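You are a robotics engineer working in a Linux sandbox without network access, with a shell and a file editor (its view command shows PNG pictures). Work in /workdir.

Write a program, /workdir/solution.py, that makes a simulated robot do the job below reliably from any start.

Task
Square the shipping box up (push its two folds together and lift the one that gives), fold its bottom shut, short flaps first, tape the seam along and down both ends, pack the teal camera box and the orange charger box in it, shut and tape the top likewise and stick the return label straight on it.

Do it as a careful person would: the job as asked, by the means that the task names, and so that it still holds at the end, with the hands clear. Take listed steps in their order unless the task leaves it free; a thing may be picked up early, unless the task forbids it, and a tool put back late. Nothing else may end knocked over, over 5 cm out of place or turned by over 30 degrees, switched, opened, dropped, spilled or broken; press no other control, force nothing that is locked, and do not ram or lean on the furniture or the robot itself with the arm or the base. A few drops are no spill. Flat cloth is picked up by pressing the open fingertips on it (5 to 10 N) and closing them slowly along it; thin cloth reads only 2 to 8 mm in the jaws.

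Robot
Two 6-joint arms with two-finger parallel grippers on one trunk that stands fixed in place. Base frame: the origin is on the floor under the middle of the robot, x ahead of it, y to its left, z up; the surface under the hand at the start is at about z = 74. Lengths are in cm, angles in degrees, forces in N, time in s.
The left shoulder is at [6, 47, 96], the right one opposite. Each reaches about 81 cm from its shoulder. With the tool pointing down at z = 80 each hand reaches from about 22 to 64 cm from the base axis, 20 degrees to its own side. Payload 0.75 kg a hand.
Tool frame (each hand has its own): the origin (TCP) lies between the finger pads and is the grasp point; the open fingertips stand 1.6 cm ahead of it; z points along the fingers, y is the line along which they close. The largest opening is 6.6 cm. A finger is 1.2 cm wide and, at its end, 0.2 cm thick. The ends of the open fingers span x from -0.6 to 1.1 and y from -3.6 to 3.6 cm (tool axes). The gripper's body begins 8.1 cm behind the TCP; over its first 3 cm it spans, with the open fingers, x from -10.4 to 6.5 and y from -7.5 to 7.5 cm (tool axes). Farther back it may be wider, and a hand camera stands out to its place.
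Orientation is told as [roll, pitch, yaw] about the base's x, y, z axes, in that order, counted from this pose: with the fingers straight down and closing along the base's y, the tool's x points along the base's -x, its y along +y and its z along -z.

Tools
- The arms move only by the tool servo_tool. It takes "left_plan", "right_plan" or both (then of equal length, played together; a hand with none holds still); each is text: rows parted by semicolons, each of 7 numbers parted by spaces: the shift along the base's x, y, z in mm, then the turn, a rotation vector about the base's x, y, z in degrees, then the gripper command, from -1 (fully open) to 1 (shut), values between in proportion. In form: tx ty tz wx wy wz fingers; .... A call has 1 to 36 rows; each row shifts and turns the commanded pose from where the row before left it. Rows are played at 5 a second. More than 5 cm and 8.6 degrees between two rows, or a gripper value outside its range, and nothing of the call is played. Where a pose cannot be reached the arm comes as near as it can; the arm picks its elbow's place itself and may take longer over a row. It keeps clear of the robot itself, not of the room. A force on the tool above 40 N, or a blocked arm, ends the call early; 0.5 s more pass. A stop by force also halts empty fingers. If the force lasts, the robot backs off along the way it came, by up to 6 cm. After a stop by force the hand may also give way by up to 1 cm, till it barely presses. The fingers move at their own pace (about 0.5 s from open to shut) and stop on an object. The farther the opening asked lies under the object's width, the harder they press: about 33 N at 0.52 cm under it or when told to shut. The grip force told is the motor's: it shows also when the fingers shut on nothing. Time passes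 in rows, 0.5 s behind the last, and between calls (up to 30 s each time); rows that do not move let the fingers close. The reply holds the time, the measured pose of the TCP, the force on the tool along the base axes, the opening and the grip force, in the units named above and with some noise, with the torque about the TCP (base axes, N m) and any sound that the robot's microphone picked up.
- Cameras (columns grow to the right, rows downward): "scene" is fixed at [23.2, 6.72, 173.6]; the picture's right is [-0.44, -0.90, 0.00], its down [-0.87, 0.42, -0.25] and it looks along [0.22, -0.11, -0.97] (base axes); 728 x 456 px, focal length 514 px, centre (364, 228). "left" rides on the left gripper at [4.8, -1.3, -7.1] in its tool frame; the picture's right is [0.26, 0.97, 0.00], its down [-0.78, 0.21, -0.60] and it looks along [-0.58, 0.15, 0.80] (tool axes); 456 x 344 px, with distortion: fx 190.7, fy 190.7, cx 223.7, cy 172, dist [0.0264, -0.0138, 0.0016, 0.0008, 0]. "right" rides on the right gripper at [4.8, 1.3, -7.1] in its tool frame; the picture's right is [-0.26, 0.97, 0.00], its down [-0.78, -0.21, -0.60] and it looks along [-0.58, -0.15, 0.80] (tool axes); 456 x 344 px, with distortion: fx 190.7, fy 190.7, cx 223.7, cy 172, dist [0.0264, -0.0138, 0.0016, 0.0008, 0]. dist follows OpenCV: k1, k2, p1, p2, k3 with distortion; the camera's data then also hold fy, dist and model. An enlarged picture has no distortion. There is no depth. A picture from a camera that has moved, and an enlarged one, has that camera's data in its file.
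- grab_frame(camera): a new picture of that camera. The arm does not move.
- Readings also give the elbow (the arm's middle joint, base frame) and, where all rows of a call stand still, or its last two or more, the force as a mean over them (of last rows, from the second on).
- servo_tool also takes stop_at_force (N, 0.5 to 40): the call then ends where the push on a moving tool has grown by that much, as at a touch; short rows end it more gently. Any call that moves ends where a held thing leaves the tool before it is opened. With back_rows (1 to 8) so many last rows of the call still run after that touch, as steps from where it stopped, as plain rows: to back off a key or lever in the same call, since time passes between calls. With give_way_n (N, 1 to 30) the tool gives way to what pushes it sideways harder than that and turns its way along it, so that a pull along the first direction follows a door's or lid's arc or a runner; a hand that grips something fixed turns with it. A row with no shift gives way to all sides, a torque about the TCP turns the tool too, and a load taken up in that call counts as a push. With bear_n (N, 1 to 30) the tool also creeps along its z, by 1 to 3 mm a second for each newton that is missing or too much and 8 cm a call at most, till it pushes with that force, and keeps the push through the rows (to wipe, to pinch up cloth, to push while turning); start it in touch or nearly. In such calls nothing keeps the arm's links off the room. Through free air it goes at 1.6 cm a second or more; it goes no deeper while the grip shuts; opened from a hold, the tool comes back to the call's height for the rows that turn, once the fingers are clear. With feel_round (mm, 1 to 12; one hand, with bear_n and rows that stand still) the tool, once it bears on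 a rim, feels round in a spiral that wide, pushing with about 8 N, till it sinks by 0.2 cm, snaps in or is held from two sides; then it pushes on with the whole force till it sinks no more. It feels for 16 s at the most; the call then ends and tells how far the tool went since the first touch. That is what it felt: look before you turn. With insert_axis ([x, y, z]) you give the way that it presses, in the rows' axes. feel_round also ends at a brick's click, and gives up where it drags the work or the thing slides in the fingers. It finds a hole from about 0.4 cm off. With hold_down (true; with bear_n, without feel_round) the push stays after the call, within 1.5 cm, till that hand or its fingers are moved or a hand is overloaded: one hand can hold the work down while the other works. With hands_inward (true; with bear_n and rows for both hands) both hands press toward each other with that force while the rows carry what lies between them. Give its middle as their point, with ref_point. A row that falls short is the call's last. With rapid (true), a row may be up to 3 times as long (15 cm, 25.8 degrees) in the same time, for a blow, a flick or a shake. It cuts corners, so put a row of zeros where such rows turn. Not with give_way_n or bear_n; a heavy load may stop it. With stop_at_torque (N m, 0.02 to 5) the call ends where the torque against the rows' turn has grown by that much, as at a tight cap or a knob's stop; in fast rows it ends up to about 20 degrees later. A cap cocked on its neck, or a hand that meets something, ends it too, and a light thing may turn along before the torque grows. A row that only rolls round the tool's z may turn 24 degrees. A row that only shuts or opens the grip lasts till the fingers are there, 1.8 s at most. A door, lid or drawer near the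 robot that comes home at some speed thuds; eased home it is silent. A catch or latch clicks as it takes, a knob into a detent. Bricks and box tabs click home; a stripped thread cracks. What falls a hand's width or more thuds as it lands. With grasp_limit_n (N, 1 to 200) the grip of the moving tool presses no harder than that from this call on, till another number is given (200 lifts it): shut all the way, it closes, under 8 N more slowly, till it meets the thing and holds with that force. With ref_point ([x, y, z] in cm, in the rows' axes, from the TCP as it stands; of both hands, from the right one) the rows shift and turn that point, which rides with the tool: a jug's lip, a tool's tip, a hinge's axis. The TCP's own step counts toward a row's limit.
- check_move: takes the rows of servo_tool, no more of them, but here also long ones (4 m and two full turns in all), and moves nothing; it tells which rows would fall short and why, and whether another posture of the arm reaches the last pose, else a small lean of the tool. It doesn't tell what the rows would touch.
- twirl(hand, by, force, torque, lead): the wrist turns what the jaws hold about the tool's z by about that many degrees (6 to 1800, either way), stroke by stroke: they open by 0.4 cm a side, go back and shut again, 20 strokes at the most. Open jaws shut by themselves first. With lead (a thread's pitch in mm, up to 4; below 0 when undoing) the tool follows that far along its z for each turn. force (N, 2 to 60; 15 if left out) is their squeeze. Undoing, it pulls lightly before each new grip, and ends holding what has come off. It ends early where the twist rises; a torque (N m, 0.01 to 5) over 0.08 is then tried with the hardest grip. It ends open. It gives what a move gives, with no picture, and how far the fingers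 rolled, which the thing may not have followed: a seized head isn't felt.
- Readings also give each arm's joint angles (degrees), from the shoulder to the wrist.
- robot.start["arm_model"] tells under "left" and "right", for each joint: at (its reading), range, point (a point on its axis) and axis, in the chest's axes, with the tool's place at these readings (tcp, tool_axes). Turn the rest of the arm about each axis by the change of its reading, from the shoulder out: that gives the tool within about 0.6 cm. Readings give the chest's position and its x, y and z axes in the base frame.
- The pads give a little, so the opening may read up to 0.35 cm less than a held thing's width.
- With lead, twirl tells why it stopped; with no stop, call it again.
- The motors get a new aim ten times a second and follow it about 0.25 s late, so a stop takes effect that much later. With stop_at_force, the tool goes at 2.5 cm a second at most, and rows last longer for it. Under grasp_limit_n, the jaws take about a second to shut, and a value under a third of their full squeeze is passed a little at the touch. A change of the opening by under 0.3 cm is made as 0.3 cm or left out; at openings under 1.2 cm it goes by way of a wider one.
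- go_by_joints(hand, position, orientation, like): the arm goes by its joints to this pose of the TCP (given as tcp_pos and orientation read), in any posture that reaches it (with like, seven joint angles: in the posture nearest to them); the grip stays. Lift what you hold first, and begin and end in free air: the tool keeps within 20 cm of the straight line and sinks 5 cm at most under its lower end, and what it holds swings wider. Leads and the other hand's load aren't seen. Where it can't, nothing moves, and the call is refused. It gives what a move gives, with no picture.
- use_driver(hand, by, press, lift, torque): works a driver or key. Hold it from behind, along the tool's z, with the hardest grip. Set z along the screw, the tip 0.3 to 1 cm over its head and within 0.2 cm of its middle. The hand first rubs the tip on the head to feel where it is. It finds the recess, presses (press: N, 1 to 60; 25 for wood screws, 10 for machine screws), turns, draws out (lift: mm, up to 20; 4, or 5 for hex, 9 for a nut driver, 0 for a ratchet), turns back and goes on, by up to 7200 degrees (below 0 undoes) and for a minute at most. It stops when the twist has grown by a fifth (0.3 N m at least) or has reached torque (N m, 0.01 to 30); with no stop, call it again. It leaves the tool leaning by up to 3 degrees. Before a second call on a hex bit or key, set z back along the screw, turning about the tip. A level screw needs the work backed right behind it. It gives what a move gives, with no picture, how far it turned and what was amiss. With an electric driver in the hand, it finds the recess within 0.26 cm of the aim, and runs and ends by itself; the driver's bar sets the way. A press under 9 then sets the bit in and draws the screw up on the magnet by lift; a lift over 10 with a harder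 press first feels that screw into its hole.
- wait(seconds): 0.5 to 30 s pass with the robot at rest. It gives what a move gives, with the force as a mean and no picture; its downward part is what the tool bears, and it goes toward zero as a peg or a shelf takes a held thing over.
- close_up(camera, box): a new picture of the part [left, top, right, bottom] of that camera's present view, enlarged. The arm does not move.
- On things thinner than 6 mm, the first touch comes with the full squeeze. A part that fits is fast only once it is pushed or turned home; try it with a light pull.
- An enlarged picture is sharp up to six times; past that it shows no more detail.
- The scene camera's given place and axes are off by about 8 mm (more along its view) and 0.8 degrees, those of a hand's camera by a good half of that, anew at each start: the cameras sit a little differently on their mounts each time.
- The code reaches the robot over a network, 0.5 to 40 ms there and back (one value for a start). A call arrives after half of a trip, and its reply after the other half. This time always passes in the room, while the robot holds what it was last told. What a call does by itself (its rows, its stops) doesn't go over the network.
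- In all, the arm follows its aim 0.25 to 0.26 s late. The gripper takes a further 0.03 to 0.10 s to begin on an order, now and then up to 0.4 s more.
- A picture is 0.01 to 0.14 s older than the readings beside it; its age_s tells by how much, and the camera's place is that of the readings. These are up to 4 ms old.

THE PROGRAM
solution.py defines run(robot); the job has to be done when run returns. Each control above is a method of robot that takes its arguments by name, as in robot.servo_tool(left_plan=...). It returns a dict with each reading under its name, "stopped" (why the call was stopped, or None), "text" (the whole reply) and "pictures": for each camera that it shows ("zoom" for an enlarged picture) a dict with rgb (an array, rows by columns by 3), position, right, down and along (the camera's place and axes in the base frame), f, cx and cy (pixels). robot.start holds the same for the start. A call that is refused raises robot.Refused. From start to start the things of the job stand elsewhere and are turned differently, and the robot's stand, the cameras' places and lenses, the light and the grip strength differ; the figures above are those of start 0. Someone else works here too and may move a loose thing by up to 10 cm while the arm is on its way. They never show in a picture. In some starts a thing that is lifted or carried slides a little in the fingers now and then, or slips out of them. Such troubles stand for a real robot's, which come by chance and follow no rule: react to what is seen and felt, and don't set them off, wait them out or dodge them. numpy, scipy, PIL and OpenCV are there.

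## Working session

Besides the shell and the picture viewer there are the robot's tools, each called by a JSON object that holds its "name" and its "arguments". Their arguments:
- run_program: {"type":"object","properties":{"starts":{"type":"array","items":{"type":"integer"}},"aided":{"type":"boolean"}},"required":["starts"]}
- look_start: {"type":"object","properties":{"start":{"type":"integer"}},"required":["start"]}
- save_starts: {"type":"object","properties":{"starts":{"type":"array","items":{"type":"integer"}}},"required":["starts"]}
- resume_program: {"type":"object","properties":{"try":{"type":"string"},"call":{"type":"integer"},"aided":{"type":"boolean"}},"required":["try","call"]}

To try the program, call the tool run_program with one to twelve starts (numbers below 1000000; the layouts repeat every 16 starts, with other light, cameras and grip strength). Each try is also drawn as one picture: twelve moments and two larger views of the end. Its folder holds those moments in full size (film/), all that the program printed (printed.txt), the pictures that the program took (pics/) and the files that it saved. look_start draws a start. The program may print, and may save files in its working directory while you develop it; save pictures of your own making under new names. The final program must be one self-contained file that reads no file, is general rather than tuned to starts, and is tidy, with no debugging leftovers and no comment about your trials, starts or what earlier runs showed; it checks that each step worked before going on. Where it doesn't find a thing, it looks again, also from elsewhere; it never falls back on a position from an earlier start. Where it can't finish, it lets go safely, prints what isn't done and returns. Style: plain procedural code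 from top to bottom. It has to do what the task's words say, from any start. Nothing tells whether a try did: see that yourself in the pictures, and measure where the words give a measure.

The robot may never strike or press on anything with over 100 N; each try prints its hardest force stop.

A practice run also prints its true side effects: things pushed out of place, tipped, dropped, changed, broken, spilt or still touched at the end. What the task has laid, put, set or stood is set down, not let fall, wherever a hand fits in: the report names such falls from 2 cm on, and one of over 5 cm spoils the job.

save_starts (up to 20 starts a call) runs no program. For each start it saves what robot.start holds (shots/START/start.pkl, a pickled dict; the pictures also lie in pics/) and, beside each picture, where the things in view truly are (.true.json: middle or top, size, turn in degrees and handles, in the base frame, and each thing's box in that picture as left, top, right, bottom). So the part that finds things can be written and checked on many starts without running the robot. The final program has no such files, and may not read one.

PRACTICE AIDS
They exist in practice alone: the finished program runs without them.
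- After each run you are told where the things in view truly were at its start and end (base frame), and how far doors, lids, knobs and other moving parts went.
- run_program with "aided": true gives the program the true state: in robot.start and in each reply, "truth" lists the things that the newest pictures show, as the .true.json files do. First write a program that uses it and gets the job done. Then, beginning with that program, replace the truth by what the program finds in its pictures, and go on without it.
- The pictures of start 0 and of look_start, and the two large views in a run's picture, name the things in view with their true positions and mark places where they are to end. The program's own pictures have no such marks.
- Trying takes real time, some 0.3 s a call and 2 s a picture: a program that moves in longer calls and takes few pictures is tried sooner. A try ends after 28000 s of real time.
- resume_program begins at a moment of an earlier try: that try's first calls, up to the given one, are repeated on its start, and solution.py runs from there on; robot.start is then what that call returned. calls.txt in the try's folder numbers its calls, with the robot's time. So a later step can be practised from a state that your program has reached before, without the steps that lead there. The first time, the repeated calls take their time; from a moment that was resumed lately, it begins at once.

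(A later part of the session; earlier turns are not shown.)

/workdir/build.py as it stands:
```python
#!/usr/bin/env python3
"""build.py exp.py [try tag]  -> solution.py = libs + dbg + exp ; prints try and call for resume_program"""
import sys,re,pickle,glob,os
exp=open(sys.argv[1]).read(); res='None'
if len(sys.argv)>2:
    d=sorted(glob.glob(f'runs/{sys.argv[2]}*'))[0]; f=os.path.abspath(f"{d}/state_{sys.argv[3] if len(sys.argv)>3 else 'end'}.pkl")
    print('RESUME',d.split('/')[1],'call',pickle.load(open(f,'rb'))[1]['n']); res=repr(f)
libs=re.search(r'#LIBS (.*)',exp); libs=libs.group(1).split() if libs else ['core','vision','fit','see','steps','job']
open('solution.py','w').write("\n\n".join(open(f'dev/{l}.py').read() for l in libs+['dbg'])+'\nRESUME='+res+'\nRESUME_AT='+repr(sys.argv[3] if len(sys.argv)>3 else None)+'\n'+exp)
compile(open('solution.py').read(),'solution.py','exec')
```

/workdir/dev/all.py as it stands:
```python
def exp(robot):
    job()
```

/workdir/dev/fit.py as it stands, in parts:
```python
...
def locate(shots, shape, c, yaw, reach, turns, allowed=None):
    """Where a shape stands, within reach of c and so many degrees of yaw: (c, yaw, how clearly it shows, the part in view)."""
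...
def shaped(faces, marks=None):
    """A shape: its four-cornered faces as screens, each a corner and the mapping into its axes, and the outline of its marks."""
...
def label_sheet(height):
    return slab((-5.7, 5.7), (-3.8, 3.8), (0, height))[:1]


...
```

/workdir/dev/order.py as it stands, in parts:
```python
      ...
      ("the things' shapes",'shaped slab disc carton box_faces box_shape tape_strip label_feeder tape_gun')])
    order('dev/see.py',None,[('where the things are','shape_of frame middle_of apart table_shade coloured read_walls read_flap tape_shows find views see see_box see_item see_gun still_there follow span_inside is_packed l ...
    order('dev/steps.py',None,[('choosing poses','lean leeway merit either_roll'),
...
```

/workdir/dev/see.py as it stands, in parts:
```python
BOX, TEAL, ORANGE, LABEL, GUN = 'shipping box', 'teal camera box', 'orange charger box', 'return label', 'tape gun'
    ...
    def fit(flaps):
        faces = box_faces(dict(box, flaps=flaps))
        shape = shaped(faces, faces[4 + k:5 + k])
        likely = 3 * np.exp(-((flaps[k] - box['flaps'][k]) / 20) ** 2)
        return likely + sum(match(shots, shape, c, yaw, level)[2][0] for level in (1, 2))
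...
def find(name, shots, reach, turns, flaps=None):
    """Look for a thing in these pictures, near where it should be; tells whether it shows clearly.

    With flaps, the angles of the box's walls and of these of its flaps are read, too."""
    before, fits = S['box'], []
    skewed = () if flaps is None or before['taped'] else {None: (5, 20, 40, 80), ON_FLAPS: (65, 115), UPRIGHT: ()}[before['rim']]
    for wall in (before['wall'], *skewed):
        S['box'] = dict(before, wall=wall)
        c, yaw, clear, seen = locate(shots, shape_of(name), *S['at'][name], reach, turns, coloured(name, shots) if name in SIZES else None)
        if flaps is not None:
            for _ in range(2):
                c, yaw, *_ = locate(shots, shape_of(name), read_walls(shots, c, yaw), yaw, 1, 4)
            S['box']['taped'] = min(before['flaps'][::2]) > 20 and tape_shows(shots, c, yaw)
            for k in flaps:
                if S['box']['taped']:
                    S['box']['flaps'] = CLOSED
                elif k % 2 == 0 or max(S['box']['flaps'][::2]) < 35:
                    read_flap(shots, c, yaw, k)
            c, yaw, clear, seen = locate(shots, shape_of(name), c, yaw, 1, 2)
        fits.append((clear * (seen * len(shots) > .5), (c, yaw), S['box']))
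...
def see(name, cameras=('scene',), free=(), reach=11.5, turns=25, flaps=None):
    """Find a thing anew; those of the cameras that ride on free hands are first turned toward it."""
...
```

```bash
cd /workdir && python3 - <<'E'
def rep(f,a,b,n=1):
    s=open(f).read(); assert s.count(a)==1,(f,a,s.count(a))
    open(f,'w').write(s.replace(a,b))
rep('dev/see.py','''        if flaps is not None:
            for _ in range(2):
''','''        if name == LABEL:
            alone = locate(shots, shaped(label_sheet(7.55)), c, yaw, 3, 35)
            c, yaw, clear, seen = max((c, yaw, clear, seen), alone, key=lambda fit: fit[2])
        if flaps is not None:
            for _ in range(2):
''')
E
python3 build.py dev/all.py; sed -n 25,62p dry.py | cut -c1-260; (./d 0 1 2 3 4 5 6 7 > /tmp/d1 &  ./d 8 9 10 11 12 13 14 15 > /tmp/d2; wait); cat /tmp/d1 /tmp/d2 | sed 's/\[0\] tape [01][^g]*grip 30//g' | cut -c1-400
```

```text
            P,_,t,m=ns['chain'](h,s.q[h]); return t+G@m.T, np.linspace(P[2],P[3],7), t+np.array([[0,k*(s.w[h]/2+e),z] for k in(1,-1) for e,z in((.2,1.6),(1.5,-3))])@m.T
        def chk(s,h):
            g,f,tips=s.pts(h); g2,f2,_=s.pts('left' if h=='right' else 'right'); h=h[0].upper()
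            if g[:-2,2].min()<74.8: s.warn(h+' table',g[:-2,2].min()-74)
            a=np.vstack([g,f])
            if ((a[:,0]<17.8)&(a[:,2]<83)).any(): s.warn(h+' body',a[a[:,2]<83,0].min())
            dd=np.linalg.norm(a[:,None]-np.vstack([g2,f2])[None],axis=-1).min()
            if dd<2: s.warn(h+' other arm',dd)
            if a[:,1].min()<min(-66,GUNS[st%16][1]-16) and h=='R': s.warn('R wall',a[:,1].min())
            if 'at' not in S: return
            a=np.vstack([a,tips]); z=a[:,2]-74
            dd=(S['foot'](a[:,1])+.73*z-a[:,0])[z<22]
            if len(dd) and dd.min()<1: s.warn(h+' leaflet',dd.min())
            for n,top in ((ns['LABEL'],7.6),(ns['GUN'],5.6),(ns['TEAL'],4.2),(ns['ORANGE'],3.4)):
                if n==ns['GUN'] and ('gun' in s.at or 'tape' in s.at) or n==ns['LABEL'] and 'take_label' in s.at: continue
                if n in ns['SIZES'] and ('move_item' in s.at or np.linalg.norm(S['at'][n][0]-S['at'][ns['BOX']][0])<9 or 'box' in S and S['box']['rim']==10.3 and 'pack' not in s.at and 'open_top' not in s.at and 'turn' not in s.at): continue
                dd=np.hypot(np.maximum(ns['apart'](a,n),0),np.maximum(z-top,0)).min()
                if n==ns['LABEL']:
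                    c,u,v=ns['frame'](n); b=(a-c)@np.column_stack([u,v,[0,0,1]])
                    ds=np.minimum(np.linalg.norm(np.maximum(np.abs(b-[2.9,0,3.75])-[5.3,5.9,3.75],0),axis=1),np.linalg.norm(np.maximum(np.abs(b-[0,0,7.5])-[5.7,3.8,.2],0),axis=1)+.5); dd=ds.min()
                    if dd<.8 and os.environ.get('V'): c,u,v=ns['frame'](); print(s.at,h,((a[ds.argmin()]-c)@np.column_stack([u,v,[0,0,1]])).round(1),round(dd,1))
                if dd<.8: s.warn(h+' '+n.split()[0 if n in ns['SIZES'] else 1],dd)
        def reply(s,text=''):
            r={'clock':s.t,'heard':'rip','stopped':None,'text':text}
            for h in H:
                _,_,p,m=ns['chain'](h,s.q[h]); F=np.zeros(3)
                r.update({h+'_tcp_pos':p.tolist(),h+'_orientation':Rot.from_matrix(m@ns['DOWN']).as_euler('xyz',degrees=True).tolist(),h+'_contact_force':F.tolist(),h+'_wrist_torque':[0,0,0],h+'_width':s.w[h],h+'_grasp_force':30,h+'_joint angles':np.insert(s.q
            return r
        def servo_tool(s,**k):
            s.setup(); rows={h:np.array([[float(x) for x in r.split()] for r in k[h+'_plan'].split(';')]) for h in H if h+'_plan' in k}
            for i in range(len(list(rows.values())[0])):
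                s.t+=.2
                for h,r in rows.items():
                    p,m=s.p[h]; s.p[h]=(p+r[i,:3]/10,Rot.from_rotvec(r[i,3:6],degrees=True).as_matrix()@m); s.w[h]=3.3*(1-r[i,6])
                    q=ns['solve'](h,*s.p[h],s.q[h])
                    if q is None or min((q-ns['LOWEST']).min(),(ns['HIGHEST']-q).min())<0: s.warn(h+' LIMIT'+('' if q is None else str(np.argmin(np.minimum(q-ns['LOWEST'],ns['HIGHEST']-q)))),ns['slack'](q))
                    if q is not None:
                        if np.abs(q-s.q[h]).max()>35: s.warn(h+' fast',-np.abs(q-s.q[h]).max())

 0 t=1202      slide_flat/ slide_flat/ push_folds: L table 0.2 
 1 t=1171      slide_flat/ slide_flat/let_go: L body 17.3; slide_flat/ crack_walls: R table 0.7; push_folds: L table 0.2 
 2 t=1182      slide_flat/ slide_flat/ push_folds: L table 0.2 
 3 t=1133      slide_flat/ push_folds: L table 0.2 
 4 t=1155      slide_flat/ push_folds: L table 0.2 
 5 t=1154      slide_flat/ push_folds: L table 0.2 
 6 t=1187      slide_flat/ slide_flat/ push_folds: L table 0.2 
 7 t=1177      slide_flat/ slide_flat/ slide_flat/let_go: left fast -76.8; push_folds: L table 0.2 

 8 t=1209      slide_flat/ slide_flat/ push_folds: L table 0.2 
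 9 t=1196      slide_flat/ slide_flat/ crack_walls: R body 17.8; push_folds: L table 0.2 
 10 t=1120      slide_flat/ push_folds: L table 0.2 
 11 t=1169      slide_flat/ slide_flat/ push_folds: L table 0.2 
 12 t=1146      slide_flat/ push_folds: L table 0.2 
 13 t=1168      slide_flat/drag_flat: left LIMIT1 -4.3; slide_flat/ slide_flat/ push_folds: L table 0.2 
 14 t=1140      slide_flat/ push_folds: L table 0.2 
 15 t=1166      slide_flat/ crack_walls: R table 0.7; push_folds: L table 0.2 
```

{"name": "run_program", "arguments": {"starts": [24,25,19,38,33,45], "aided": true}}

```text
start 24: the program ran to its end; ended at 449 s after 282 calls; force stops 4, the hardest at 41 N; side effects: none; picture: runs/123_start24/film.png
truly, at the start (base frame, cm): shipping box middle [41.5, -21.5, 74.2], turned -90.0 degrees; teal camera box middle [39.5, 7.5, 76.1], turned -90.0 degrees; shipping box inside top [37.0, -21.5, 82.3], turned -90.0 degrees; orange charger box middle [31.6, 2.5, 75.7], turned -109.0 degrees; return label middle [53.9, 7.5, 81.5], turned -90.0 degrees; shipping box back wall middle [41.5, -37.5, 75.1], turned to 178.0 degrees (shut 90.0, open 0.0); shipping box back top flap middle [50.6, -37.5, 75.1], turned to 0.0 degrees (shut 90.0, open 0.0); shipping box back bottom flap middle [32.4, -37.5, 75.1], turned to 0.0 degrees (shut 90.0, open 0.0); label feeder middle [56.5, 7.5, 77.7], turned -90.0 degrees; red tape gun middle [44.5, -60.5, 76.9], turned 10.0 degrees; shipping box left bottom flap middle [32.8, -18.5, 74.8], turned to 0.0 degrees (shut 90.0, open 0.0); shipping box front top flap middle [50.6, -21.5, 74.2], turned to 0.0 degrees (shut 90.0, open 0.0); shipping box left wall middle [41.5, -18.5, 74.8], turned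 to 2.0 degrees (shut 90.0, open 0.0); shipping box left top flap middle [50.2, -18.5, 74.8], turned to 0.0 degrees (shut 90.0, open 0.0); shipping box front bottom flap middle [32.4, -21.5, 74.2], turned to 0.0 degrees (shut 90.0, open 0.0); shipping box leaflet middle [73.5, -25.5, 87.3], turned -90.0 degrees
truly, at the end (base frame, cm): shipping box middle [46.9, -6.7, 74.3], turned -92.0 degrees; teal camera box middle [36.9, 28.2, 76.1], turned -91.0 degrees; shipping box inside top [42.5, -6.7, 82.5], turned -92.0 degrees; orange charger box middle [46.0, 28.4, 75.7], turned -90.0 degrees; return label middle [56.2, 10.9, 81.5], turned -98.0 degrees; shipping box back bottom flap middle [37.3, -22.4, 75.1], turned to 0.0 degrees (shut 90.0, open 0.0); shipping box back wall middle [46.4, -22.7, 75.1], turned to 178.0 degrees (shut 90.0, open 0.0); shipping box back top flap middle [55.5, -23.0, 75.0], turned to 0.3 degrees (shut 90.0, open 0.0)
truly, parts that move: shipping box back wall turns from 90 (shut) to 0 (open) degrees: 178 at the start, 178 to 178 on the way, 178 at the end; shipping box back top flap turns from 90 (shut) to 0 (open) degrees: 0 at the start, 0 to 0.3 on the way, 0.3 at the end; shipping box back bottom flap turns from 90 (shut) to 0 (open) degrees: 0 at the start, 0 to 0 on the way, 0 at the end; shipping box left bottom flap turns from 90 (shut) to 0 (open) degrees: 0 at the start, 0 to 0.4 on the way, 0.1 at the end; shipping box front top flap turns from 90 (shut) to 0 (open) degrees: 0 at the start, 0 to 1.2 on the way, 1 at the end; shipping box left wall turns from 90 (shut) to 0 (open) degrees: 2 at the start, 2 to 2 on the way, 2 at the end; shipping box left top flap turns from 90 (shut) to 0 (open) degrees: 0 at the start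, -3.3 to 0 on the way, -1.3 at the end; shipping box front bottom flap turns from 90 (shut) to 0 (open) degrees: 0 at the start, -0.1 to 0.2 on the way, 0.2 at the end

start 25: the program ran to its end; ended at 631 s after 417 calls; force stops 4, the hardest at 40 N; side effects: none; picture: runs/123_start25/film.png
truly, at the start (base frame, cm): shipping box middle [36.7, -11.5, 74.2], turned -85.0 degrees; teal camera box middle [40.5, 18.5, 76.1], turned -85.0 degrees; shipping box inside top [32.2, -11.9, 82.3], turned -85.0 degrees; orange charger box middle [29.1, 12.0, 75.7], turned 62.0 degrees; return label middle [50.8, 15.1, 81.5], turned -116.0 degrees; shipping box left wall middle [36.4, -8.5, 74.8], turned to 2.0 degrees (shut 90.0, open 0.0); shipping box left bottom flap middle [27.7, -9.3, 74.8], turned to 0.0 degrees (shut 90.0, open 0.0); shipping box front bottom flap middle [27.6, -12.3, 74.2], turned to 0.0 degrees (shut 90.0, open 0.0); shipping box left top flap middle [45.1, -7.8, 74.8], turned to 0.0 degrees (shut 90.0, open 0.0); shipping box front top flap middle [45.8, -10.7, 74.2], turned to 0.0 degrees (shut 90.0, open 0.0); shipping box back wall middle [38.1, -27.4, 75.1], turned to 178.0 degrees (shut 90.0, open 0.0); shipping box back bottom flap middle [29.0, -28.2, 75.1], turned to 0.0 degrees (shut 90.0, open 0.0); label feeder middle [53.1, 14.0, 77.7], turned -116.0 degrees; shipping box back top flap middle [47.2, -26.6, 75.1], turned to 0.0 degrees (shut 90.0, open 0.0); shipping box leaflet middle [65.9, -16.7, 87.3], turned -90.0 degrees; red tape gun middle [44.9, -47.2, 76.9], turned 1.0 degrees
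truly, at the end (base frame, cm): shipping box middle [40.1, -11.2, 74.2], turned -89.0 degrees; teal camera box middle [37.0, 27.8, 76.1], turned -90.0 degrees; shipping box inside top [35.7, -11.2, 82.4], turned -89.0 degrees; orange charger box middle [44.7, 31.2, 75.7], turned -89.0 degrees; return label middle [50.8, 15.1, 81.5], turned -116.0 degrees
truly, parts that move: shipping box left wall turns from 90 (shut) to 0 (open) degrees: 2 at the start, 2 to 4.6 on the way, 2 at the end; shipping box left bottom flap turns from 90 (shut) to 0 (open) degrees: 0 at the start, 0 to 0 on the way, 0 at the end; shipping box front bottom flap turns from 90 (shut) to 0 (open) degrees: 0 at the start, 0 to 0.1 on the way, -0 at the end; shipping box left top flap turns from 90 (shut) to 0 (open) degrees: 0 at the start, 0 to 0.3 on the way, 0 at the end; shipping box front top flap turns from 90 (shut) to 0 (open) degrees: 0 at the start, 0 to 0.2 on the way, 0.2 at the end; shipping box back wall turns from 90 (shut) to 0 (open) degrees: 178 at the start, 175.4 to 178 on the way, 178 at the end; shipping box back bottom flap turns from 90 (shut) to 0 (open) degrees: 0 at the start, -146.7 to 0.2 on the way, -82.9 at the end; shipping box back top flap turns from 90 (shut) to 0 (open) degrees: 0 at the start, -3.4 to 0.3 on the way, 0.3 at the end

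start 19: the program ran to its end; ended at 1340 s after 627 calls; force stops 0; side effects: none; picture: runs/123_start19/film.png
truly, at the start (base frame, cm): shipping box middle [41.5, 0.0, 74.2], turned -70.0 degrees; teal camera box middle [47.2, 26.9, 76.1], turned -158.0 degrees; shipping box inside top [37.3, -1.5, 82.3], turned -70.0 degrees; orange charger box middle [33.0, 24.6, 75.7], turned 14.0 degrees; return label middle [61.4, 30.5, 81.5], turned -112.0 degrees; shipping box left bottom flap middle [32.3, -0.1, 74.8], turned to 0.0 degrees (shut 90.0, open 0.0); label feeder middle [63.8, 29.5, 77.7], turned -112.0 degrees; shipping box front bottom flap middle [32.9, -3.1, 74.2], turned to 0.0 degrees (shut 90.0, open 0.0); shipping box left wall middle [40.5, 2.8, 74.8], turned to 2.0 degrees (shut 90.0, open 0.0); shipping box left top flap middle [48.7, 5.8, 74.8], turned to 0.0 degrees (shut 90.0, open 0.0); shipping box back bottom flap middle [38.3, -18.2, 75.1], turned to 0.0 degrees (shut 90.0, open 0.0); shipping box front top flap middle [50.1, 3.0, 74.2], turned to 0.0 degrees (shut 90.0, open 0.0); shipping box back wall middle [46.9, -15.1, 75.1], turned to 178.0 degrees (shut 90.0, open 0.0); shipping box back top flap middle [55.5, -12.0, 75.1], turned to 0.0 degrees (shut 90.0, open 0.0)
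truly, at the end (base frame, cm): shipping box middle [40.1, -15.8, 87.1], turned -5.0 degrees; teal camera box middle [47.2, 26.9, 76.1], turned -158.0 degrees; shipping box inside top [40.9, -7.7, 91.6], turned -5.0 degrees; orange charger box middle [35.9, 28.4, 75.7], turned 90.0 degrees; return label middle [61.4, 30.5, 81.5], turned -112.0 degrees; shipping box front bottom flap middle [40.4, -12.6, 94.7], turned to 53.1 degrees (shut 90.0, open 0.0); shipping box left bottom flap middle [33.8, -7.0, 92.0], turned to 87.6 degrees (shut 90.0, open 0.0); red tape gun middle [51.2, -44.4, 76.9], turned 17.0 degrees; shipping box back bottom flap middle [41.5, -1.6, 95.7], turned to 30.4 degrees (shut 90.0, open 0.0); shipping box right bottom flap middle [48.0, -8.4, 91.8], turned to 90.9 degrees (shut 90.0, open 0.0); shipping box left wall middle [29.8, -6.6, 87.1], turned to 89.6 degrees (shut 90.0, open 0.0); shipping box front top flap middle [40.1, -15.8, 78.0], turned to 0.4 degrees (shut 90.0, open 0.0); shipping box back wall middle [41.7, 0.4, 87.1], turned to 90.4 degrees (shut 90.0, open 0.0); label feeder middle [63.8, 29.5, 77.7], turned -112.0 degrees
truly, parts that move: shipping box left bottom flap turns from 90 (shut) to 0 (open) degrees: 0 at the start, -2.4 to 136.6 on the way, 87.6 at the end; shipping box front bottom flap turns from 90 (shut) to 0 (open) degrees: 0 at the start, -1.5 to 90.3 on the way, 53.1 at the end; shipping box left wall turns from 90 (shut) to 0 (open) degrees: 2 at the start, 2 to 133.2 on the way, 89.6 at the end; shipping box left top flap turns from 90 (shut) to 0 (open) degrees: 0 at the start, -0.3 to 0 on the way, -0.2 at the end; shipping box back bottom flap turns from 90 (shut) to 0 (open) degrees: 0 at the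 start, -151.3 to 90.3 on the way, 30.4 at the end; shipping box front top flap turns from 90 (shut) to 0 (open) degrees: 0 at the start, -1.7 to 8.6 on the way, 0.4 at the end; shipping box back wall turns from 90 (shut) to 0 (open) degrees: 178 at the start, 46.8 to 178 on the way, 90.4 at the end; shipping box back top flap turns from 90 (shut) to 0 (open) degrees: 0 at the start, -0.2 to 5.2 on the way, 1.9 at the end

start 38: the program ran to its end; ended at 1196 s after 664 calls; force stops 0; side effects: none; picture: runs/123_start38/film.png
truly, at the start (base frame, cm): teal camera box middle [42.5, 23.0, 76.1], turned -7.0 degrees; shipping box inside top [42.4, -8.5, 82.3], turned -110.0 degrees; orange charger box middle [34.0, 11.5, 75.7], turned 100.0 degrees; return label middle [57.9, 18.6, 81.5], turned -100.0 degrees; shipping box back bottom flap middle [32.6, -21.9, 75.1], turned to 0.0 degrees (shut 90.0, open 0.0); shipping box front bottom flap middle [38.0, -6.9, 74.2], turned to 0.0 degrees (shut 90.0, open 0.0); shipping box left bottom flap middle [39.4, -4.2, 74.8], turned to 0.0 degrees (shut 90.0, open 0.0); shipping box back wall middle [41.2, -25.0, 75.1], turned to 178.0 degrees (shut 90.0, open 0.0); shipping box left wall middle [47.6, -7.1, 74.8], turned to 2.0 degrees (shut 90.0, open 0.0); shipping box back top flap middle [49.8, -28.1, 75.1], turned to 0.0 degrees (shut 90.0, open 0.0); shipping box front top flap middle [55.2, -13.1, 74.2], turned to 0.0 degrees (shut 90.0, open 0.0); shipping box left top flap middle [55.8, -10.1, 74.8], turned to 0.0 degrees (shut 90.0, open 0.0); label feeder middle [60.5, 18.1, 77.7], turned -100.0 degrees; shipping box leaflet middle [71.1, -15.5, 87.3], turned -99.0 degrees
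truly, at the end (base frame, cm): teal camera box middle [35.6, 28.5, 76.1], turned 90.0 degrees; shipping box inside top [38.9, -7.9, 91.6], turned -10.0 degrees; orange charger box middle [43.8, 28.3, 75.7], turned 91.0 degrees; return label middle [57.9, 18.6, 81.5], turned -100.0 degrees; shipping box back bottom flap middle [40.2, -1.9, 95.7], turned to 30.7 degrees (shut 90.0, open 0.0); red tape gun middle [34.4, -39.3, 76.7], turned 140.0 degrees
truly, parts that move: shipping box back bottom flap turns from 90 (shut) to 0 (open) degrees: 0 at the start, -150.8 to 90.3 on the way, 30.7 at the end; shipping box front bottom flap turns from 90 (shut) to 0 (open) degrees: 0 at the start, -1.7 to 90.4 on the way, 53.3 at the end; shipping box left bottom flap turns from 90 (shut) to 0 (open) degrees: 0 at the start, -1.6 to 138.4 on the way, 87.9 at the end; shipping box back wall turns from 90 (shut) to 0 (open) degrees: 178 at the start, 45.9 to 178 on the way, 90.8 at the end; shipping box left wall turns from 90 (shut) to 0 (open) degrees: 2 at the start, 2 to 134.1 on the way, 89.2 at the end; shipping box back top flap turns from 90 (shut) to 0 (open) degrees: 0 at the start, -1 to 6.3 on the way, 2.1 at the end; shipping box front top flap turns from 90 (shut) to 0 (open) degrees: 0 at the start, -2.7 to 9.1 on the way, 0.5 at the end; shipping box left top flap turns from 90 (shut) to 0 (open) degrees: 0 at the start, -0.3 to 0 on the way, -0.2 at the end

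start 33: the program ran to its end; ended at 1782 s after 894 calls; force stops 0; side effects: none; picture: runs/123_start33/film.png
truly, at the start (base frame, cm): teal camera box middle [51.5, 8.2, 76.1], turned -76.0 degrees; shipping box inside top [49.1, -13.5, 82.3], turned -111.0 degrees; orange charger box middle [40.6, 10.9, 75.7], turned 138.0 degrees; return label middle [65.1, 12.1, 81.5], turned -85.0 degrees; shipping box back bottom flap middle [39.0, -26.8, 75.1], turned to 0.0 degrees (shut 90.0, open 0.0); shipping box back wall middle [47.6, -30.1, 75.1], turned to 178.0 degrees (shut 90.0, open 0.0); shipping box front bottom flap middle [44.7, -11.9, 74.2], turned to 0.0 degrees (shut 90.0, open 0.0); shipping box left bottom flap middle [46.1, -9.2, 74.8], turned to 0.0 degrees (shut 90.0, open 0.0); shipping box left wall middle [54.3, -12.3, 74.8], turned to 2.0 degrees (shut 90.0, open 0.0); shipping box back top flap middle [56.1, -33.3, 75.1], turned to 0.0 degrees (shut 90.0, open 0.0); shipping box front top flap middle [61.8, -18.4, 74.2], turned to 0.0 degrees (shut 90.0, open 0.0); shipping box left top flap middle [62.5, -15.4, 74.8], turned to 0.0 degrees (shut 90.0, open 0.0); red tape gun middle [53.0, -53.4, 76.9], turned 11.0 degrees; label feeder middle [67.7, 12.3, 77.7], turned -85.0 degrees
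truly, at the end (base frame, cm): shipping box middle [44.5, -19.0, 79.2], turned 174.0 degrees; teal camera box middle [39.2, -11.0, 76.8], turned -94.0 degrees; shipping box inside top [45.4, -10.9, 74.8], turned 174.0 degrees; orange charger box middle [45.7, -11.6, 76.0], turned 86.0 degrees; return label middle [45.1, -15.1, 84.5], turned -95.0 degrees; shipping box front top flap middle [44.9, -15.0, 84.3], turned to 90.2 degrees (shut 90.0, open 0.0); shipping box right top flap middle [38.2, -10.1, 83.9], turned to 89.9 degrees (shut 90.0, open 0.0); shipping box left top flap middle [52.4, -11.6, 83.8], turned to 91.9 degrees (shut 90.0, open 0.0); shipping box back top flap middle [45.7, -6.8, 84.3], turned to 90.0 degrees (shut 90.0, open 0.0); shipping box right wall middle [34.2, -9.7, 79.2], turned to 89.5 degrees (shut 90.0, open 0.0); shipping box front bottom flap middle [44.9, -15.0, 74.2], turned to 90.0 degrees (shut 90.0, open 0.0); shipping box left wall middle [56.4, -12.0, 79.2], turned to 89.5 degrees (shut 90.0, open 0.0)
truly, parts that move: shipping box back bottom flap turns from 90 (shut) to 0 (open) degrees: 0 at the start, -154 to 90.4 on the way, 90 at the end; shipping box back wall turns from 90 (shut) to 0 (open) degrees: 178 at the start, 46.5 to 178 on the way, 90.5 at the end; shipping box front bottom flap turns from 90 (shut) to 0 (open) degrees: 0 at the start, -2.2 to 90.4 on the way, 90 at the end; shipping box left bottom flap turns from 90 (shut) to 0 (open) degrees: 0 at the start, -1.2 to 145.4 on the way, 89.7 at the end; shipping box left wall turns from 90 (shut) to 0 (open) degrees: 2 at the start, 2 to 133.5 on the way, 89.5 at the end; shipping box back top flap turns from 90 (shut) to 0 (open) degrees: 0 at the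 start, -33.6 to 90.4 on the way, 90 at the end; shipping box front top flap turns from 90 (shut) to 0 (open) degrees: 0 at the start, -35.5 to 90.4 on the way, 90.2 at the end; shipping box left top flap turns from 90 (shut) to 0 (open) degrees: 0 at the start, -0.3 to 151.4 on the way, 91.9 at the end

start 45: the program ran to its end; ended at 1574 s after 782 calls; force stops 0; side effects: none; picture: runs/123_start45/film.png
truly, at the start (base frame, cm): teal camera box middle [46.2, 13.9, 76.1], turned 179.0 degrees; shipping box inside top [45.3, -10.2, 82.3], turned -94.0 degrees; orange charger box middle [33.9, 19.7, 75.7], turned -175.0 degrees; return label middle [61.1, 14.5, 81.5], turned -89.0 degrees; shipping box front bottom flap middle [40.6, -9.9, 74.2], turned to 0.0 degrees (shut 90.0, open 0.0); shipping box left bottom flap middle [41.2, -6.9, 74.8], turned to 0.0 degrees (shut 90.0, open 0.0); shipping box back bottom flap middle [39.5, -25.8, 75.1], turned to 0.0 degrees (shut 90.0, open 0.0); shipping box left wall middle [50.0, -7.5, 74.8], turned to 2.0 degrees (shut 90.0, open 0.0); shipping box back wall middle [48.6, -26.4, 75.1], turned to 178.0 degrees (shut 90.0, open 0.0); shipping box left top flap middle [58.7, -8.1, 74.8], turned to 0.0 degrees (shut 90.0, open 0.0); shipping box front top flap middle [58.9, -11.1, 74.2], turned to 0.0 degrees (shut 90.0, open 0.0); shipping box back top flap middle [57.7, -27.1, 75.1], turned to 0.0 degrees (shut 90.0, open 0.0); red tape gun middle [49.6, -49.2, 76.9], turned 13.0 degrees; label feeder middle [63.7, 14.5, 77.7], turned -89.0 degrees; shipping box leaflet middle [80.8, -17.3, 87.3], turned -84.0 degrees
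truly, at the end (base frame, cm): shipping box middle [43.1, -19.4, 79.2], turned 172.0 degrees; teal camera box middle [38.1, -11.4, 76.8], turned -97.0 degrees; shipping box inside top [44.2, -11.3, 74.8], turned 172.0 degrees; orange charger box middle [44.8, -11.4, 76.2], turned -98.0 degrees; return label middle [43.6, -15.3, 84.5], turned -95.0 degrees; shipping box front top flap middle [43.6, -15.3, 84.3], turned to 90.2 degrees (shut 90.0, open 0.0); shipping box right top flap middle [37.2, -10.4, 83.9], turned to 89.9 degrees (shut 90.0, open 0.0); shipping box left top flap middle [51.4, -12.2, 83.7], turned to 93.6 degrees (shut 90.0, open 0.0); shipping box back top flap middle [44.9, -7.2, 84.3], turned to 90.0 degrees (shut 90.0, open 0.0); shipping box right wall middle [33.2, -9.8, 79.2], turned to 90.6 degrees (shut 90.0, open 0.0); shipping box front bottom flap middle [43.6, -15.3, 74.2], turned to 90.0 degrees (shut 90.0, open 0.0); red tape gun middle [49.6, -48.9, 76.9], turned 15.0 degrees; shipping box left wall middle [55.4, -12.7, 79.2], turned to 90.6 degrees (shut 90.0, open 0.0)
truly, parts that move: shipping box front bottom flap turns from 90 (shut) to 0 (open) degrees: 0 at the start, -1.7 to 90.6 on the way, 90 at the end; shipping box left bottom flap turns from 90 (shut) to 0 (open) degrees: 0 at the start, -0.9 to 146.6 on the way, 89.7 at the end; shipping box back bottom flap turns from 90 (shut) to 0 (open) degrees: 0 at the start, -148.9 to 90.5 on the way, 90 at the end; shipping box left wall turns from 90 (shut) to 0 (open) degrees: 2 at the start, 2 to 134.7 on the way, 90.6 at the end; shipping box back wall turns from 90 (shut) to 0 (open) degrees: 178 at the start, 45.3 to 178 on the way, 89.4 at the end; shipping box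 left top flap turns from 90 (shut) to 0 (open) degrees: 0 at the start, -0.3 to 154 on the way, 93.6 at the end; shipping box front top flap turns from 90 (shut) to 0 (open) degrees: 0 at the start, -33.6 to 90.6 on the way, 90.2 at the end; shipping box back top flap turns from 90 (shut) to 0 (open) degrees: 0 at the start, -35.9 to 90.3 on the way, 90 at the end
```

```bash
cd /workdir; f(){ sed 's/ | T c=/ T /; s/hand out of reach, approached as far as the arm can/OOR/; s/the readings are from after the stop//; s/the commanded pose is now the measured one//' | cut -c1-190; }; echo 24; grep -A40 "MARK loosen" runs/123_start24/log.txt | f; echo 25; grep -A40 "MARK loosen" runs/123_start25/log.txt | f
```

```text
24
MARK loosen_creases 128 t=230
  room 49.0 3.0 90
  room 49.0 3.0 90
[164] saw shipping slr 45.2 -9.0 87 q=0.31/0.83 w3 f0 0 -3 0 T 46.0 -8.8 74.2 yaw=-92 tilt=0 wK=178
[185] >> stopped in row 8 (right hand): the force on the tool passed its limit at 40 N (); the commanded pose is now the me @ slide_flat/drag_flat:1869
Trouble: stopped in row 8 (right hand): the force on the tool passed its limit at 40 N (); 
[193] saw shipping slr 45.5 -9.1 89 q=0.32/0.93 w3 f0 0 -3 0 T 46.3 -8.9 74.2 yaw=-90 tilt=0 wK=178
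  room 49.0 3.0 90
  room 49.0 3.0 90
[217] >> stopped in row 5 (left hand): the force on the tool passed its limit at 40 N (); the commanded pose is now the mea @ slide_flat/drag_flat:1869
Trouble: stopped in row 5 (left hand): the force on the tool passed its limit at 40 N (); 
[225] saw shipping slr 45.6 -8.7 89 q=0.31/0.94 w3 f0 0 -3 0 T 46.5 -8.5 74.2 yaw=-91 tilt=0 wK=178
  room 49.0 3.0 90
  room 49.0 3.0 90
[250] >> stopped in row 4 (left hand): the force on the tool passed its limit at 41 N (); the commanded pose is now the mea @ slide_flat/drag_flat:1869
Trouble: stopped in row 4 (left hand): the force on the tool passed its limit at 41 N (); 
[258] saw shipping slr 45.9 -7.8 87 q=0.33/0.94 w3 f0 0 -3 0 T 46.7 -7.6 74.2 yaw=-92 tilt=0 wK=178
  room 49.0 3.0 90
  room 49.0 3.0 90
[279] >> stopped in row 4 (left hand): the force on the tool passed its limit at 41 N (); the commanded pose is now the mea @ slide_flat/drag_flat:1869
Trouble: stopped in row 4 (left hand): the force on the tool passed its limit at 41 N (); 
GAVE UP loosen_creases
MARK end 279 t=442
real 568
25
MARK loosen_creases 102 t=173
  room 40.0 -11.5 90
  room 41.0 -10.5 90
[137] saw shipping sr 39.1 -11.2 96 q=0.29/0.78 w3 f0 0 3 0 T 39.7 -11.8 74.2 yaw=-85 tilt=0 wK=178 wL=2
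[145] saw shipping slr 39.3 -11.0 96 q=0.31/0.90 w3 f0 0 -3 0 T 39.8 -11.7 74.2 yaw=-85 tilt=0 wK=178
[180] saw shipping sr 40.0 -10.9 93 q=0.29/0.77 w3 f0 0 3 0 T 40.6 -11.6 74.2 yaw=-87 tilt=0 wK=178 wL=2
[210] saw shipping slr 41.3 -10.7 98 q=0.30/0.98 w3 f0 0 -75 0 T 41.9 -11.3 74.2 yaw=-82 tilt=0 bK=-72 tK=-1 wK=178
MARK square_up 210 t=315
  room 39.8 -11.7 90
[246] saw shipping slr 40.6 -11.0 91 q=0.30/0.91 w3 f0 0 -75 0 T 41.1 -11.7 74.2 yaw=-89 tilt=0 bK=-72 tK=-1 wK=178
[265] >> stopped in row 7 (left hand): the force on the tool passed its limit at 40 N (); the commanded pose is now the mea @ crack_walls:1229
Trouble: stopped in row 7 (left hand): the force on the tool passed its limit at 40 N (); 
[273] saw shipping slr 40.6 -9.6 95 q=0.29/0.93 w3 f0 0 -81 0 T 40.9 -10.4 74.2 yaw=-86 tilt=0 bK=-83 tK=-1 wK=178
  room 39.6 -12.1 95
[310] saw shipping slr 39.9 -11.8 94 q=0.32/0.93 w3 f0 0 -84 0 T 40.4 -12.5 74.2 yaw=-86 tilt=0 bK=-83 wK=178 wL=2
[327] >> stopped in row 8 (left hand): the force on the tool passed its limit at 40 N (); the commanded pose is now the mea @ crack_walls:1229
Trouble: stopped in row 8 (left hand): the force on the tool passed its limit at 40 N (); 
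[335] saw shipping slr 39.5 -10.6 95 q=0.31/0.92 w3 f0 0 -84 0 T 39.9 -11.4 74.2 yaw=-85 tilt=0 bK=-83 wK=178
  room 39.5 -12.1 95
[352] >> stopped in row 7 (left hand): the force on the tool passed its limit at 40 N (); the commanded pose is now the mea @ crack_walls:1229
Trouble: stopped in row 7 (left hand): the force on the tool passed its limit at 40 N (); 
[360] saw shipping slr 38.9 -9.9 97 q=0.31/0.92 w3 f0 0 -84 0 T 39.4 -10.6 74.2 yaw=-84 tilt=0 bK=-83 wK=178
  room 39.9 -11.9 90
[397] saw shipping slr 40.2 -11.3 90 q=0.31/0.92 w3 f0 0 -84 0 T 40.7 -12.1 74.2 yaw=-91 tilt=0 bK=-83 wK=178
[414] >> stopped in row 8 (left hand): the force on the tool passed its limit at 40 N (); the commanded pose is now the mea @ crack_walls:1229
Trouble: stopped in row 8 (left hand): the force on the tool passed its limit at 40 N (); 
GAVE UP square_up
MARK end 414 t=624
real 740
```

```bash
cd /workdir && f(){ sed 's/ | T c=/ T /; s/hand out of reach, approached as far as the arm can/OOR/; s/the readings are from after the stop//; s/the commanded pose is now the measured one//' | cut -c1-170; }; echo 19; grep -A45 "MARK seal_bottom" runs/123_start19/log.txt | f; echo 38; grep -A45 "MARK seal_bottom" runs/123_start38/log.txt | f
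```

```text
19
MARK seal_bottom 341 t=628
  room 42.0 -11.0 174
[375] saw shipping s 41.4 -12.7 175 q=0.32/0.67 w88 f90 90 90 90 T 40.9 -20.4 87.1 yaw=-6 tilt=90 bF=90 bK=90 bL=90 bR=91 tF=9 tK=1 wK=88 wL=92 wR=92
[377] saw shipping s 41.5 -12.2 175 q=0.28/0.68 w88 f90 90 90 90 T 40.9 -19.8 87.1 yaw=-6 tilt=90 bF=90 bK=84 bL=90 bR=91 tF=5 tK=5 wK=88 wL=92 wR=92
[384] saw shipping sr 41.4 -12.3 175 q=0.30/0.77 w90 f81 90 90 90 T 40.9 -19.8 87.1 yaw=-6 tilt=90 bF=90 bK=84 bL=90 bR=91 tF=5 tK=5 wK=88 wL=92 wR=92
[390] saw tape sr 49.4 -45.9 16 q=0.39/1.00  | T 49.7 -45.2 76.9 yaw=17.0 tilt=0
[435] tape 0  grip 20
[445] saw tape sr 54.7 -44.7 17 q=0.38/1.00  | T 54.9 -43.9 76.9 yaw=17.0 tilt=0
[450] saw tape sr 54.6 -44.7 17 q=0.40/0.95  | T 54.9 -43.9 76.9 yaw=17.0 tilt=0
[471] saw tape sr 49.3 -45.7 16 q=0.40/0.95  | T 49.6 -44.9 76.9 yaw=16.0 tilt=0
[478] saw shipping slr 44.5 -11.0 173 q=0.19/0.93 w65 f54 90 12 90 T 40.5 -17.3 87.1 yaw=-7 tilt=90 bF=53 bK=30 bL=87 bR=91 tF=1 wK=90 wL=90
Trouble: no tape shows on the seam
[484] saw shipping slr 44.4 -11.0 173 q=0.19/0.91 w65 f54 90 12 90 T 40.5 -17.3 87.1 yaw=-7 tilt=90 bF=53 bK=30 bL=87 bR=91 tF=1 wK=90 wL=90
  room 42.0 -11.0 174
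[498] MISS shipping s 43.8 -12.2 173 q=0.16/0.69 w65 f90 90 90 90 T 39.9 -18.6 87.1 yaw=-6 tilt=90 bF=90 bK=87 bL=90 bR=91 tF=6 tK=1 wK=90 wL=90 wR=90
[505] saw shipping sr 43.7 -12.3 174 q=0.21/0.79 w65 f84 90 90 90 T 39.8 -18.6 87.1 yaw=-6 tilt=90 bF=90 bK=87 bL=90 bR=91 tF=6 tK=1 wK=90 wL=90 wR=90
[509] saw tape sr 49.3 -45.9 17 q=0.41/1.00  | T 49.6 -44.9 76.9 yaw=16.0 tilt=0
[554] tape 0  grip 20
[564] saw tape sr 50.8 -45.3 17 q=0.39/0.97  | T 51.2 -44.4 76.9 yaw=17.0 tilt=0
[572] MISS shipping slr 42.4 -24.0 174 q=0.09/0.89 w65 f90 90 90 90 T 40.1 -15.8 87.1 yaw=-5 tilt=90 bF=53 bK=30 bL=88 bR=91 wK=90 wL=90
[576] MISS shipping slrslr 37.3 -8.8 174 q=0.15/0.81 w65 f90 90 90 90 T 40.1 -15.8 87.1 yaw=-5 tilt=90 bF=53 bK=30 bL=88 bR=91 wK=90 wL=90
[584] MISS shipping slrslrslr 42.6 -24.0 174 q=0.13/0.89 w65 f90 90 90 90 T 40.1 -15.8 87.1 yaw=-5 tilt=90 bF=53 bK=30 bL=88 bR=91 wK=90 wL=90
Trouble: the shipping box is not to be seen
[592] MISS shipping slr 37.3 -8.8 174 q=0.13/0.79 w65 f90 90 90 90 T 40.1 -15.8 87.1 yaw=-5 tilt=90 bF=53 bK=30 bL=88 bR=91 wK=90 wL=90
[596] MISS shipping slrslr 42.5 -24.0 174 q=0.11/0.90 w65 f90 90 90 90 T 40.1 -15.8 87.1 yaw=-5 tilt=90 bF=53 bK=30 bL=88 bR=91 wK=90 wL=90
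[604] MISS shipping slrslrslr 42.7 -24.0 174 q=0.13/0.89 w65 f90 90 90 90 T 40.1 -15.8 87.1 yaw=-5 tilt=90 bF=53 bK=30 bL=88 bR=91 wK=90 wL=90
Trouble: the shipping box is not to be seen
[612] MISS shipping slr 42.4 -24.0 174 q=0.10/0.90 w65 f90 90 90 90 T 40.1 -15.8 87.1 yaw=-5 tilt=90 bF=53 bK=30 bL=88 bR=91 wK=90 wL=90
[616] MISS shipping slrslr 42.4 -24.0 174 q=0.11/0.90 w65 f90 90 90 90 T 40.1 -15.8 87.1 yaw=-5 tilt=90 bF=53 bK=30 bL=88 bR=91 wK=90 wL=90
[624] MISS shipping slrslrslr 42.6 -24.0 174 q=0.12/0.89 w65 f90 90 90 90 T 40.1 -15.8 87.1 yaw=-5 tilt=90 bF=53 bK=30 bL=88 bR=91 wK=90 wL=90
Trouble: the shipping box is not to be seen
GAVE UP seal_bottom
MARK end 624 t=1304
real 1793
38
MARK seal_bottom 433 t=742
  room 42.0 -11.0 174
[467] saw shipping s 41.7 -12.6 174 q=0.32/0.64 w88 f90 90 90 90 T 40.7 -20.4 87.1 yaw=-6 tilt=90 bF=90 bK=90 bL=90 bR=93 tF=8 tK=1 wK=88 wL=92 wR=92
[469] saw shipping s 41.7 -12.3 174 q=0.29/0.66 w88 f90 90 90 90 T 40.7 -20.0 87.1 yaw=-6 tilt=90 bF=90 bK=84 bL=91 bR=93 tF=6 tK=4 wK=88 wL=92 wR=92
[476] saw shipping sr 41.2 -12.2 174 q=0.32/0.75 w90 f81 90 90 90 T 40.7 -19.9 87.1 yaw=-6 tilt=90 bF=90 bK=84 bL=91 bR=93 tF=5 tK=4 wK=88 wL=92 wR=92
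[482] saw tape sr 43.6 -51.9 -1 q=0.37/1.00  | T 43.8 -51.4 76.9 yaw=-3.0 tilt=0
[527] tape 0  grip 21
[529] >> stopped in row 25 (right hand): the held thing left the tool;  @ tape/use_gun/return_gun:1933
Trouble: stopped in row 25 (right hand): the held thing left the tool; 
[537] saw shipping slr 41.2 -11.5 174 q=0.32/0.85 w90 f54 90 30 90 T 40.5 -19.4 87.1 yaw=-7 tilt=90 bF=53 bK=31 bL=87 bR=93 tF=1 wK=89 wL=91
  room 42.0 -11.0 174
[551] saw shipping s 40.8 -12.8 176 q=0.30/0.64 w90 f90 90 90 90 T 40.2 -20.8 87.1 yaw=-5 tilt=90 bF=90 bK=90 bL=90 bR=92 tF=8 tK=1 wK=90 wL=90 wR=90
[553] saw shipping s 40.9 -12.6 176 q=0.26/0.67 w90 f90 90 90 90 T 40.3 -20.4 87.1 yaw=-5 tilt=90 bF=90 bK=84 bL=90 bR=92 tF=5 tK=3 wK=90 wL=90 wR=90
[560] saw shipping sr 40.7 -12.6 175 q=0.31/0.75 w90 f81 90 90 90 T 40.3 -20.4 87.1 yaw=-5 tilt=90 bF=90 bK=84 bL=90 bR=92 tF=5 tK=3 wK=90 wL=90 wR=90
[564] MISS tape sr 29.3 -38.2 -29 q=0.12/0.78  | T 34.4 -39.3 76.7 yaw=140.0 tilt=176
[565] MISS tape srl 28.1 -37.2 -8 q=0.09/0.84  | T 34.4 -39.3 76.7 yaw=140.0 tilt=176
[568] MISS tape srlsr 28.2 -36.5 -19 q=0.12/0.80  | T 34.4 -39.3 76.7 yaw=140.0 tilt=176
[573] MISS tape srlsrsr 29.4 -38.0 -25 q=0.10/0.84  | T 34.4 -39.3 76.7 yaw=140.0 tilt=176
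Trouble: the tape gun is not to be seen
[574] >> right OOR: row 13 (row 13: joint 5 at its end (1 is at the shoulder); short by 0.7 cm and 0.0 degrees) @ let_go:409
[581] saw shipping slr 40.4 -10.1 173 q=0.32/0.84 w90 f54 90 30 90 T 39.6 -18.1 87.1 yaw=-7 tilt=90 bF=53 bK=31 bL=87 bR=92 tF=0 wK=90 wL=90 wR=90
  room 42.0 -11.0 174
[595] saw shipping s 39.7 -11.9 175 q=0.31/0.64 w90 f90 90 90 90 T 39.3 -19.8 87.1 yaw=-6 tilt=90 bF=90 bK=90 bL=90 bR=92 tF=9 tK=1 wK=90 wL=90 wR=90
[597] saw shipping s 40.0 -11.6 174 q=0.27/0.67 w90 f90 90 90 90 T 39.3 -19.4 87.1 yaw=-6 tilt=90 bF=90 bK=84 bL=91 bR=92 tF=7 tK=4 wK=90 wL=90 wR=90
[604] saw shipping sr 40.0 -11.6 174 q=0.33/0.74 w90 f81 90 90 90 T 39.3 -19.3 87.1 yaw=-6 tilt=90 bF=90 bK=84 bL=91 bR=92 tF=6 tK=4 wK=90 wL=90 wR=90
[608] MISS tape sr 30.3 -40.7 -10 q=0.10/0.89  | T 34.4 -39.3 76.7 yaw=140.0 tilt=176
[609] MISS tape srl 30.3 -40.7 -10 q=0.07/0.93  | T 34.4 -39.3 76.7 yaw=140.0 tilt=176
[612] MISS tape srlsr 30.3 -40.7 -10 q=0.08/0.93  | T 34.4 -39.3 76.7 yaw=140.0 tilt=176
[617] MISS tape srlsrsr 31.3 -35.9 -85 q=0.08/0.81  | T 34.4 -39.3 76.7 yaw=140.0 tilt=176
Trouble: the tape gun is not to be seen
[618] >> right OOR: row 13 (row 13: joint 5 at its end (1 is at the shoulder); short by 0.9 cm and 0.0 degrees) @ let_go:409
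[625] saw shipping slr 39.7 -9.2 170 q=0.31/0.87 w90 f54 90 30 90 T 38.4 -17.1 87.1 yaw=-10 tilt=90 bF=53 bK=31 bL=88 bR=92 tF=1 wK=90 wL=90 wR=90
  room 42.0 -11.0 174
[639] saw shipping s 38.9 -10.8 173 q=0.32/0.65 w90 f90 90 90 90 T 37.9 -18.7 87.1 yaw=-8 tilt=90 bF=90 bK=90 bL=90 bR=92 tF=9 tK=1 wK=91 wL=89 wR=89
[641] saw shipping s 39.2 -10.5 171 q=0.27/0.67 w90 f90 90 90 90 T 38.0 -18.2 87.1 yaw=-8 tilt=90 bF=90 bK=84 bL=90 bR=92 tF=6 tK=4 wK=91 wL=89 wR=89
[648] saw shipping sr 39.1 -10.5 171 q=0.33/0.73 w90 f81 90 90 90 T 38.0 -18.2 87.1 yaw=-8 tilt=90 bF=90 bK=84 bL=90 bR=92 tF=5 tK=4 wK=91 wL=89 wR=89
[652] MISS tape sr 30.3 -40.7 -11 q=0.10/0.90  | T 34.4 -39.3 76.7 yaw=140.0 tilt=176
[653] MISS tape srl 29.0 -38.7 -26 q=0.07/0.89  | T 34.4 -39.3 76.7 yaw=140.0 tilt=176
[656] MISS tape srlsr 30.3 -40.6 -10 q=0.08/0.93  | T 34.4 -39.3 76.7 yaw=140.0 tilt=176
[661] MISS tape srlsrsr 29.0 -39.9 -5 q=0.08/0.92  | T 34.4 -39.3 76.7 yaw=140.0 tilt=176
Trouble: the tape gun is not to be seen
GAVE UP seal_bottom
MARK end 661 t=1186
[662] >> right OOR: row 13 (row 13: joint 5 at its end (1 is at the shoulder); short by 0.8 cm and 0.0 degrees) @ let_go:409
real 1550
```

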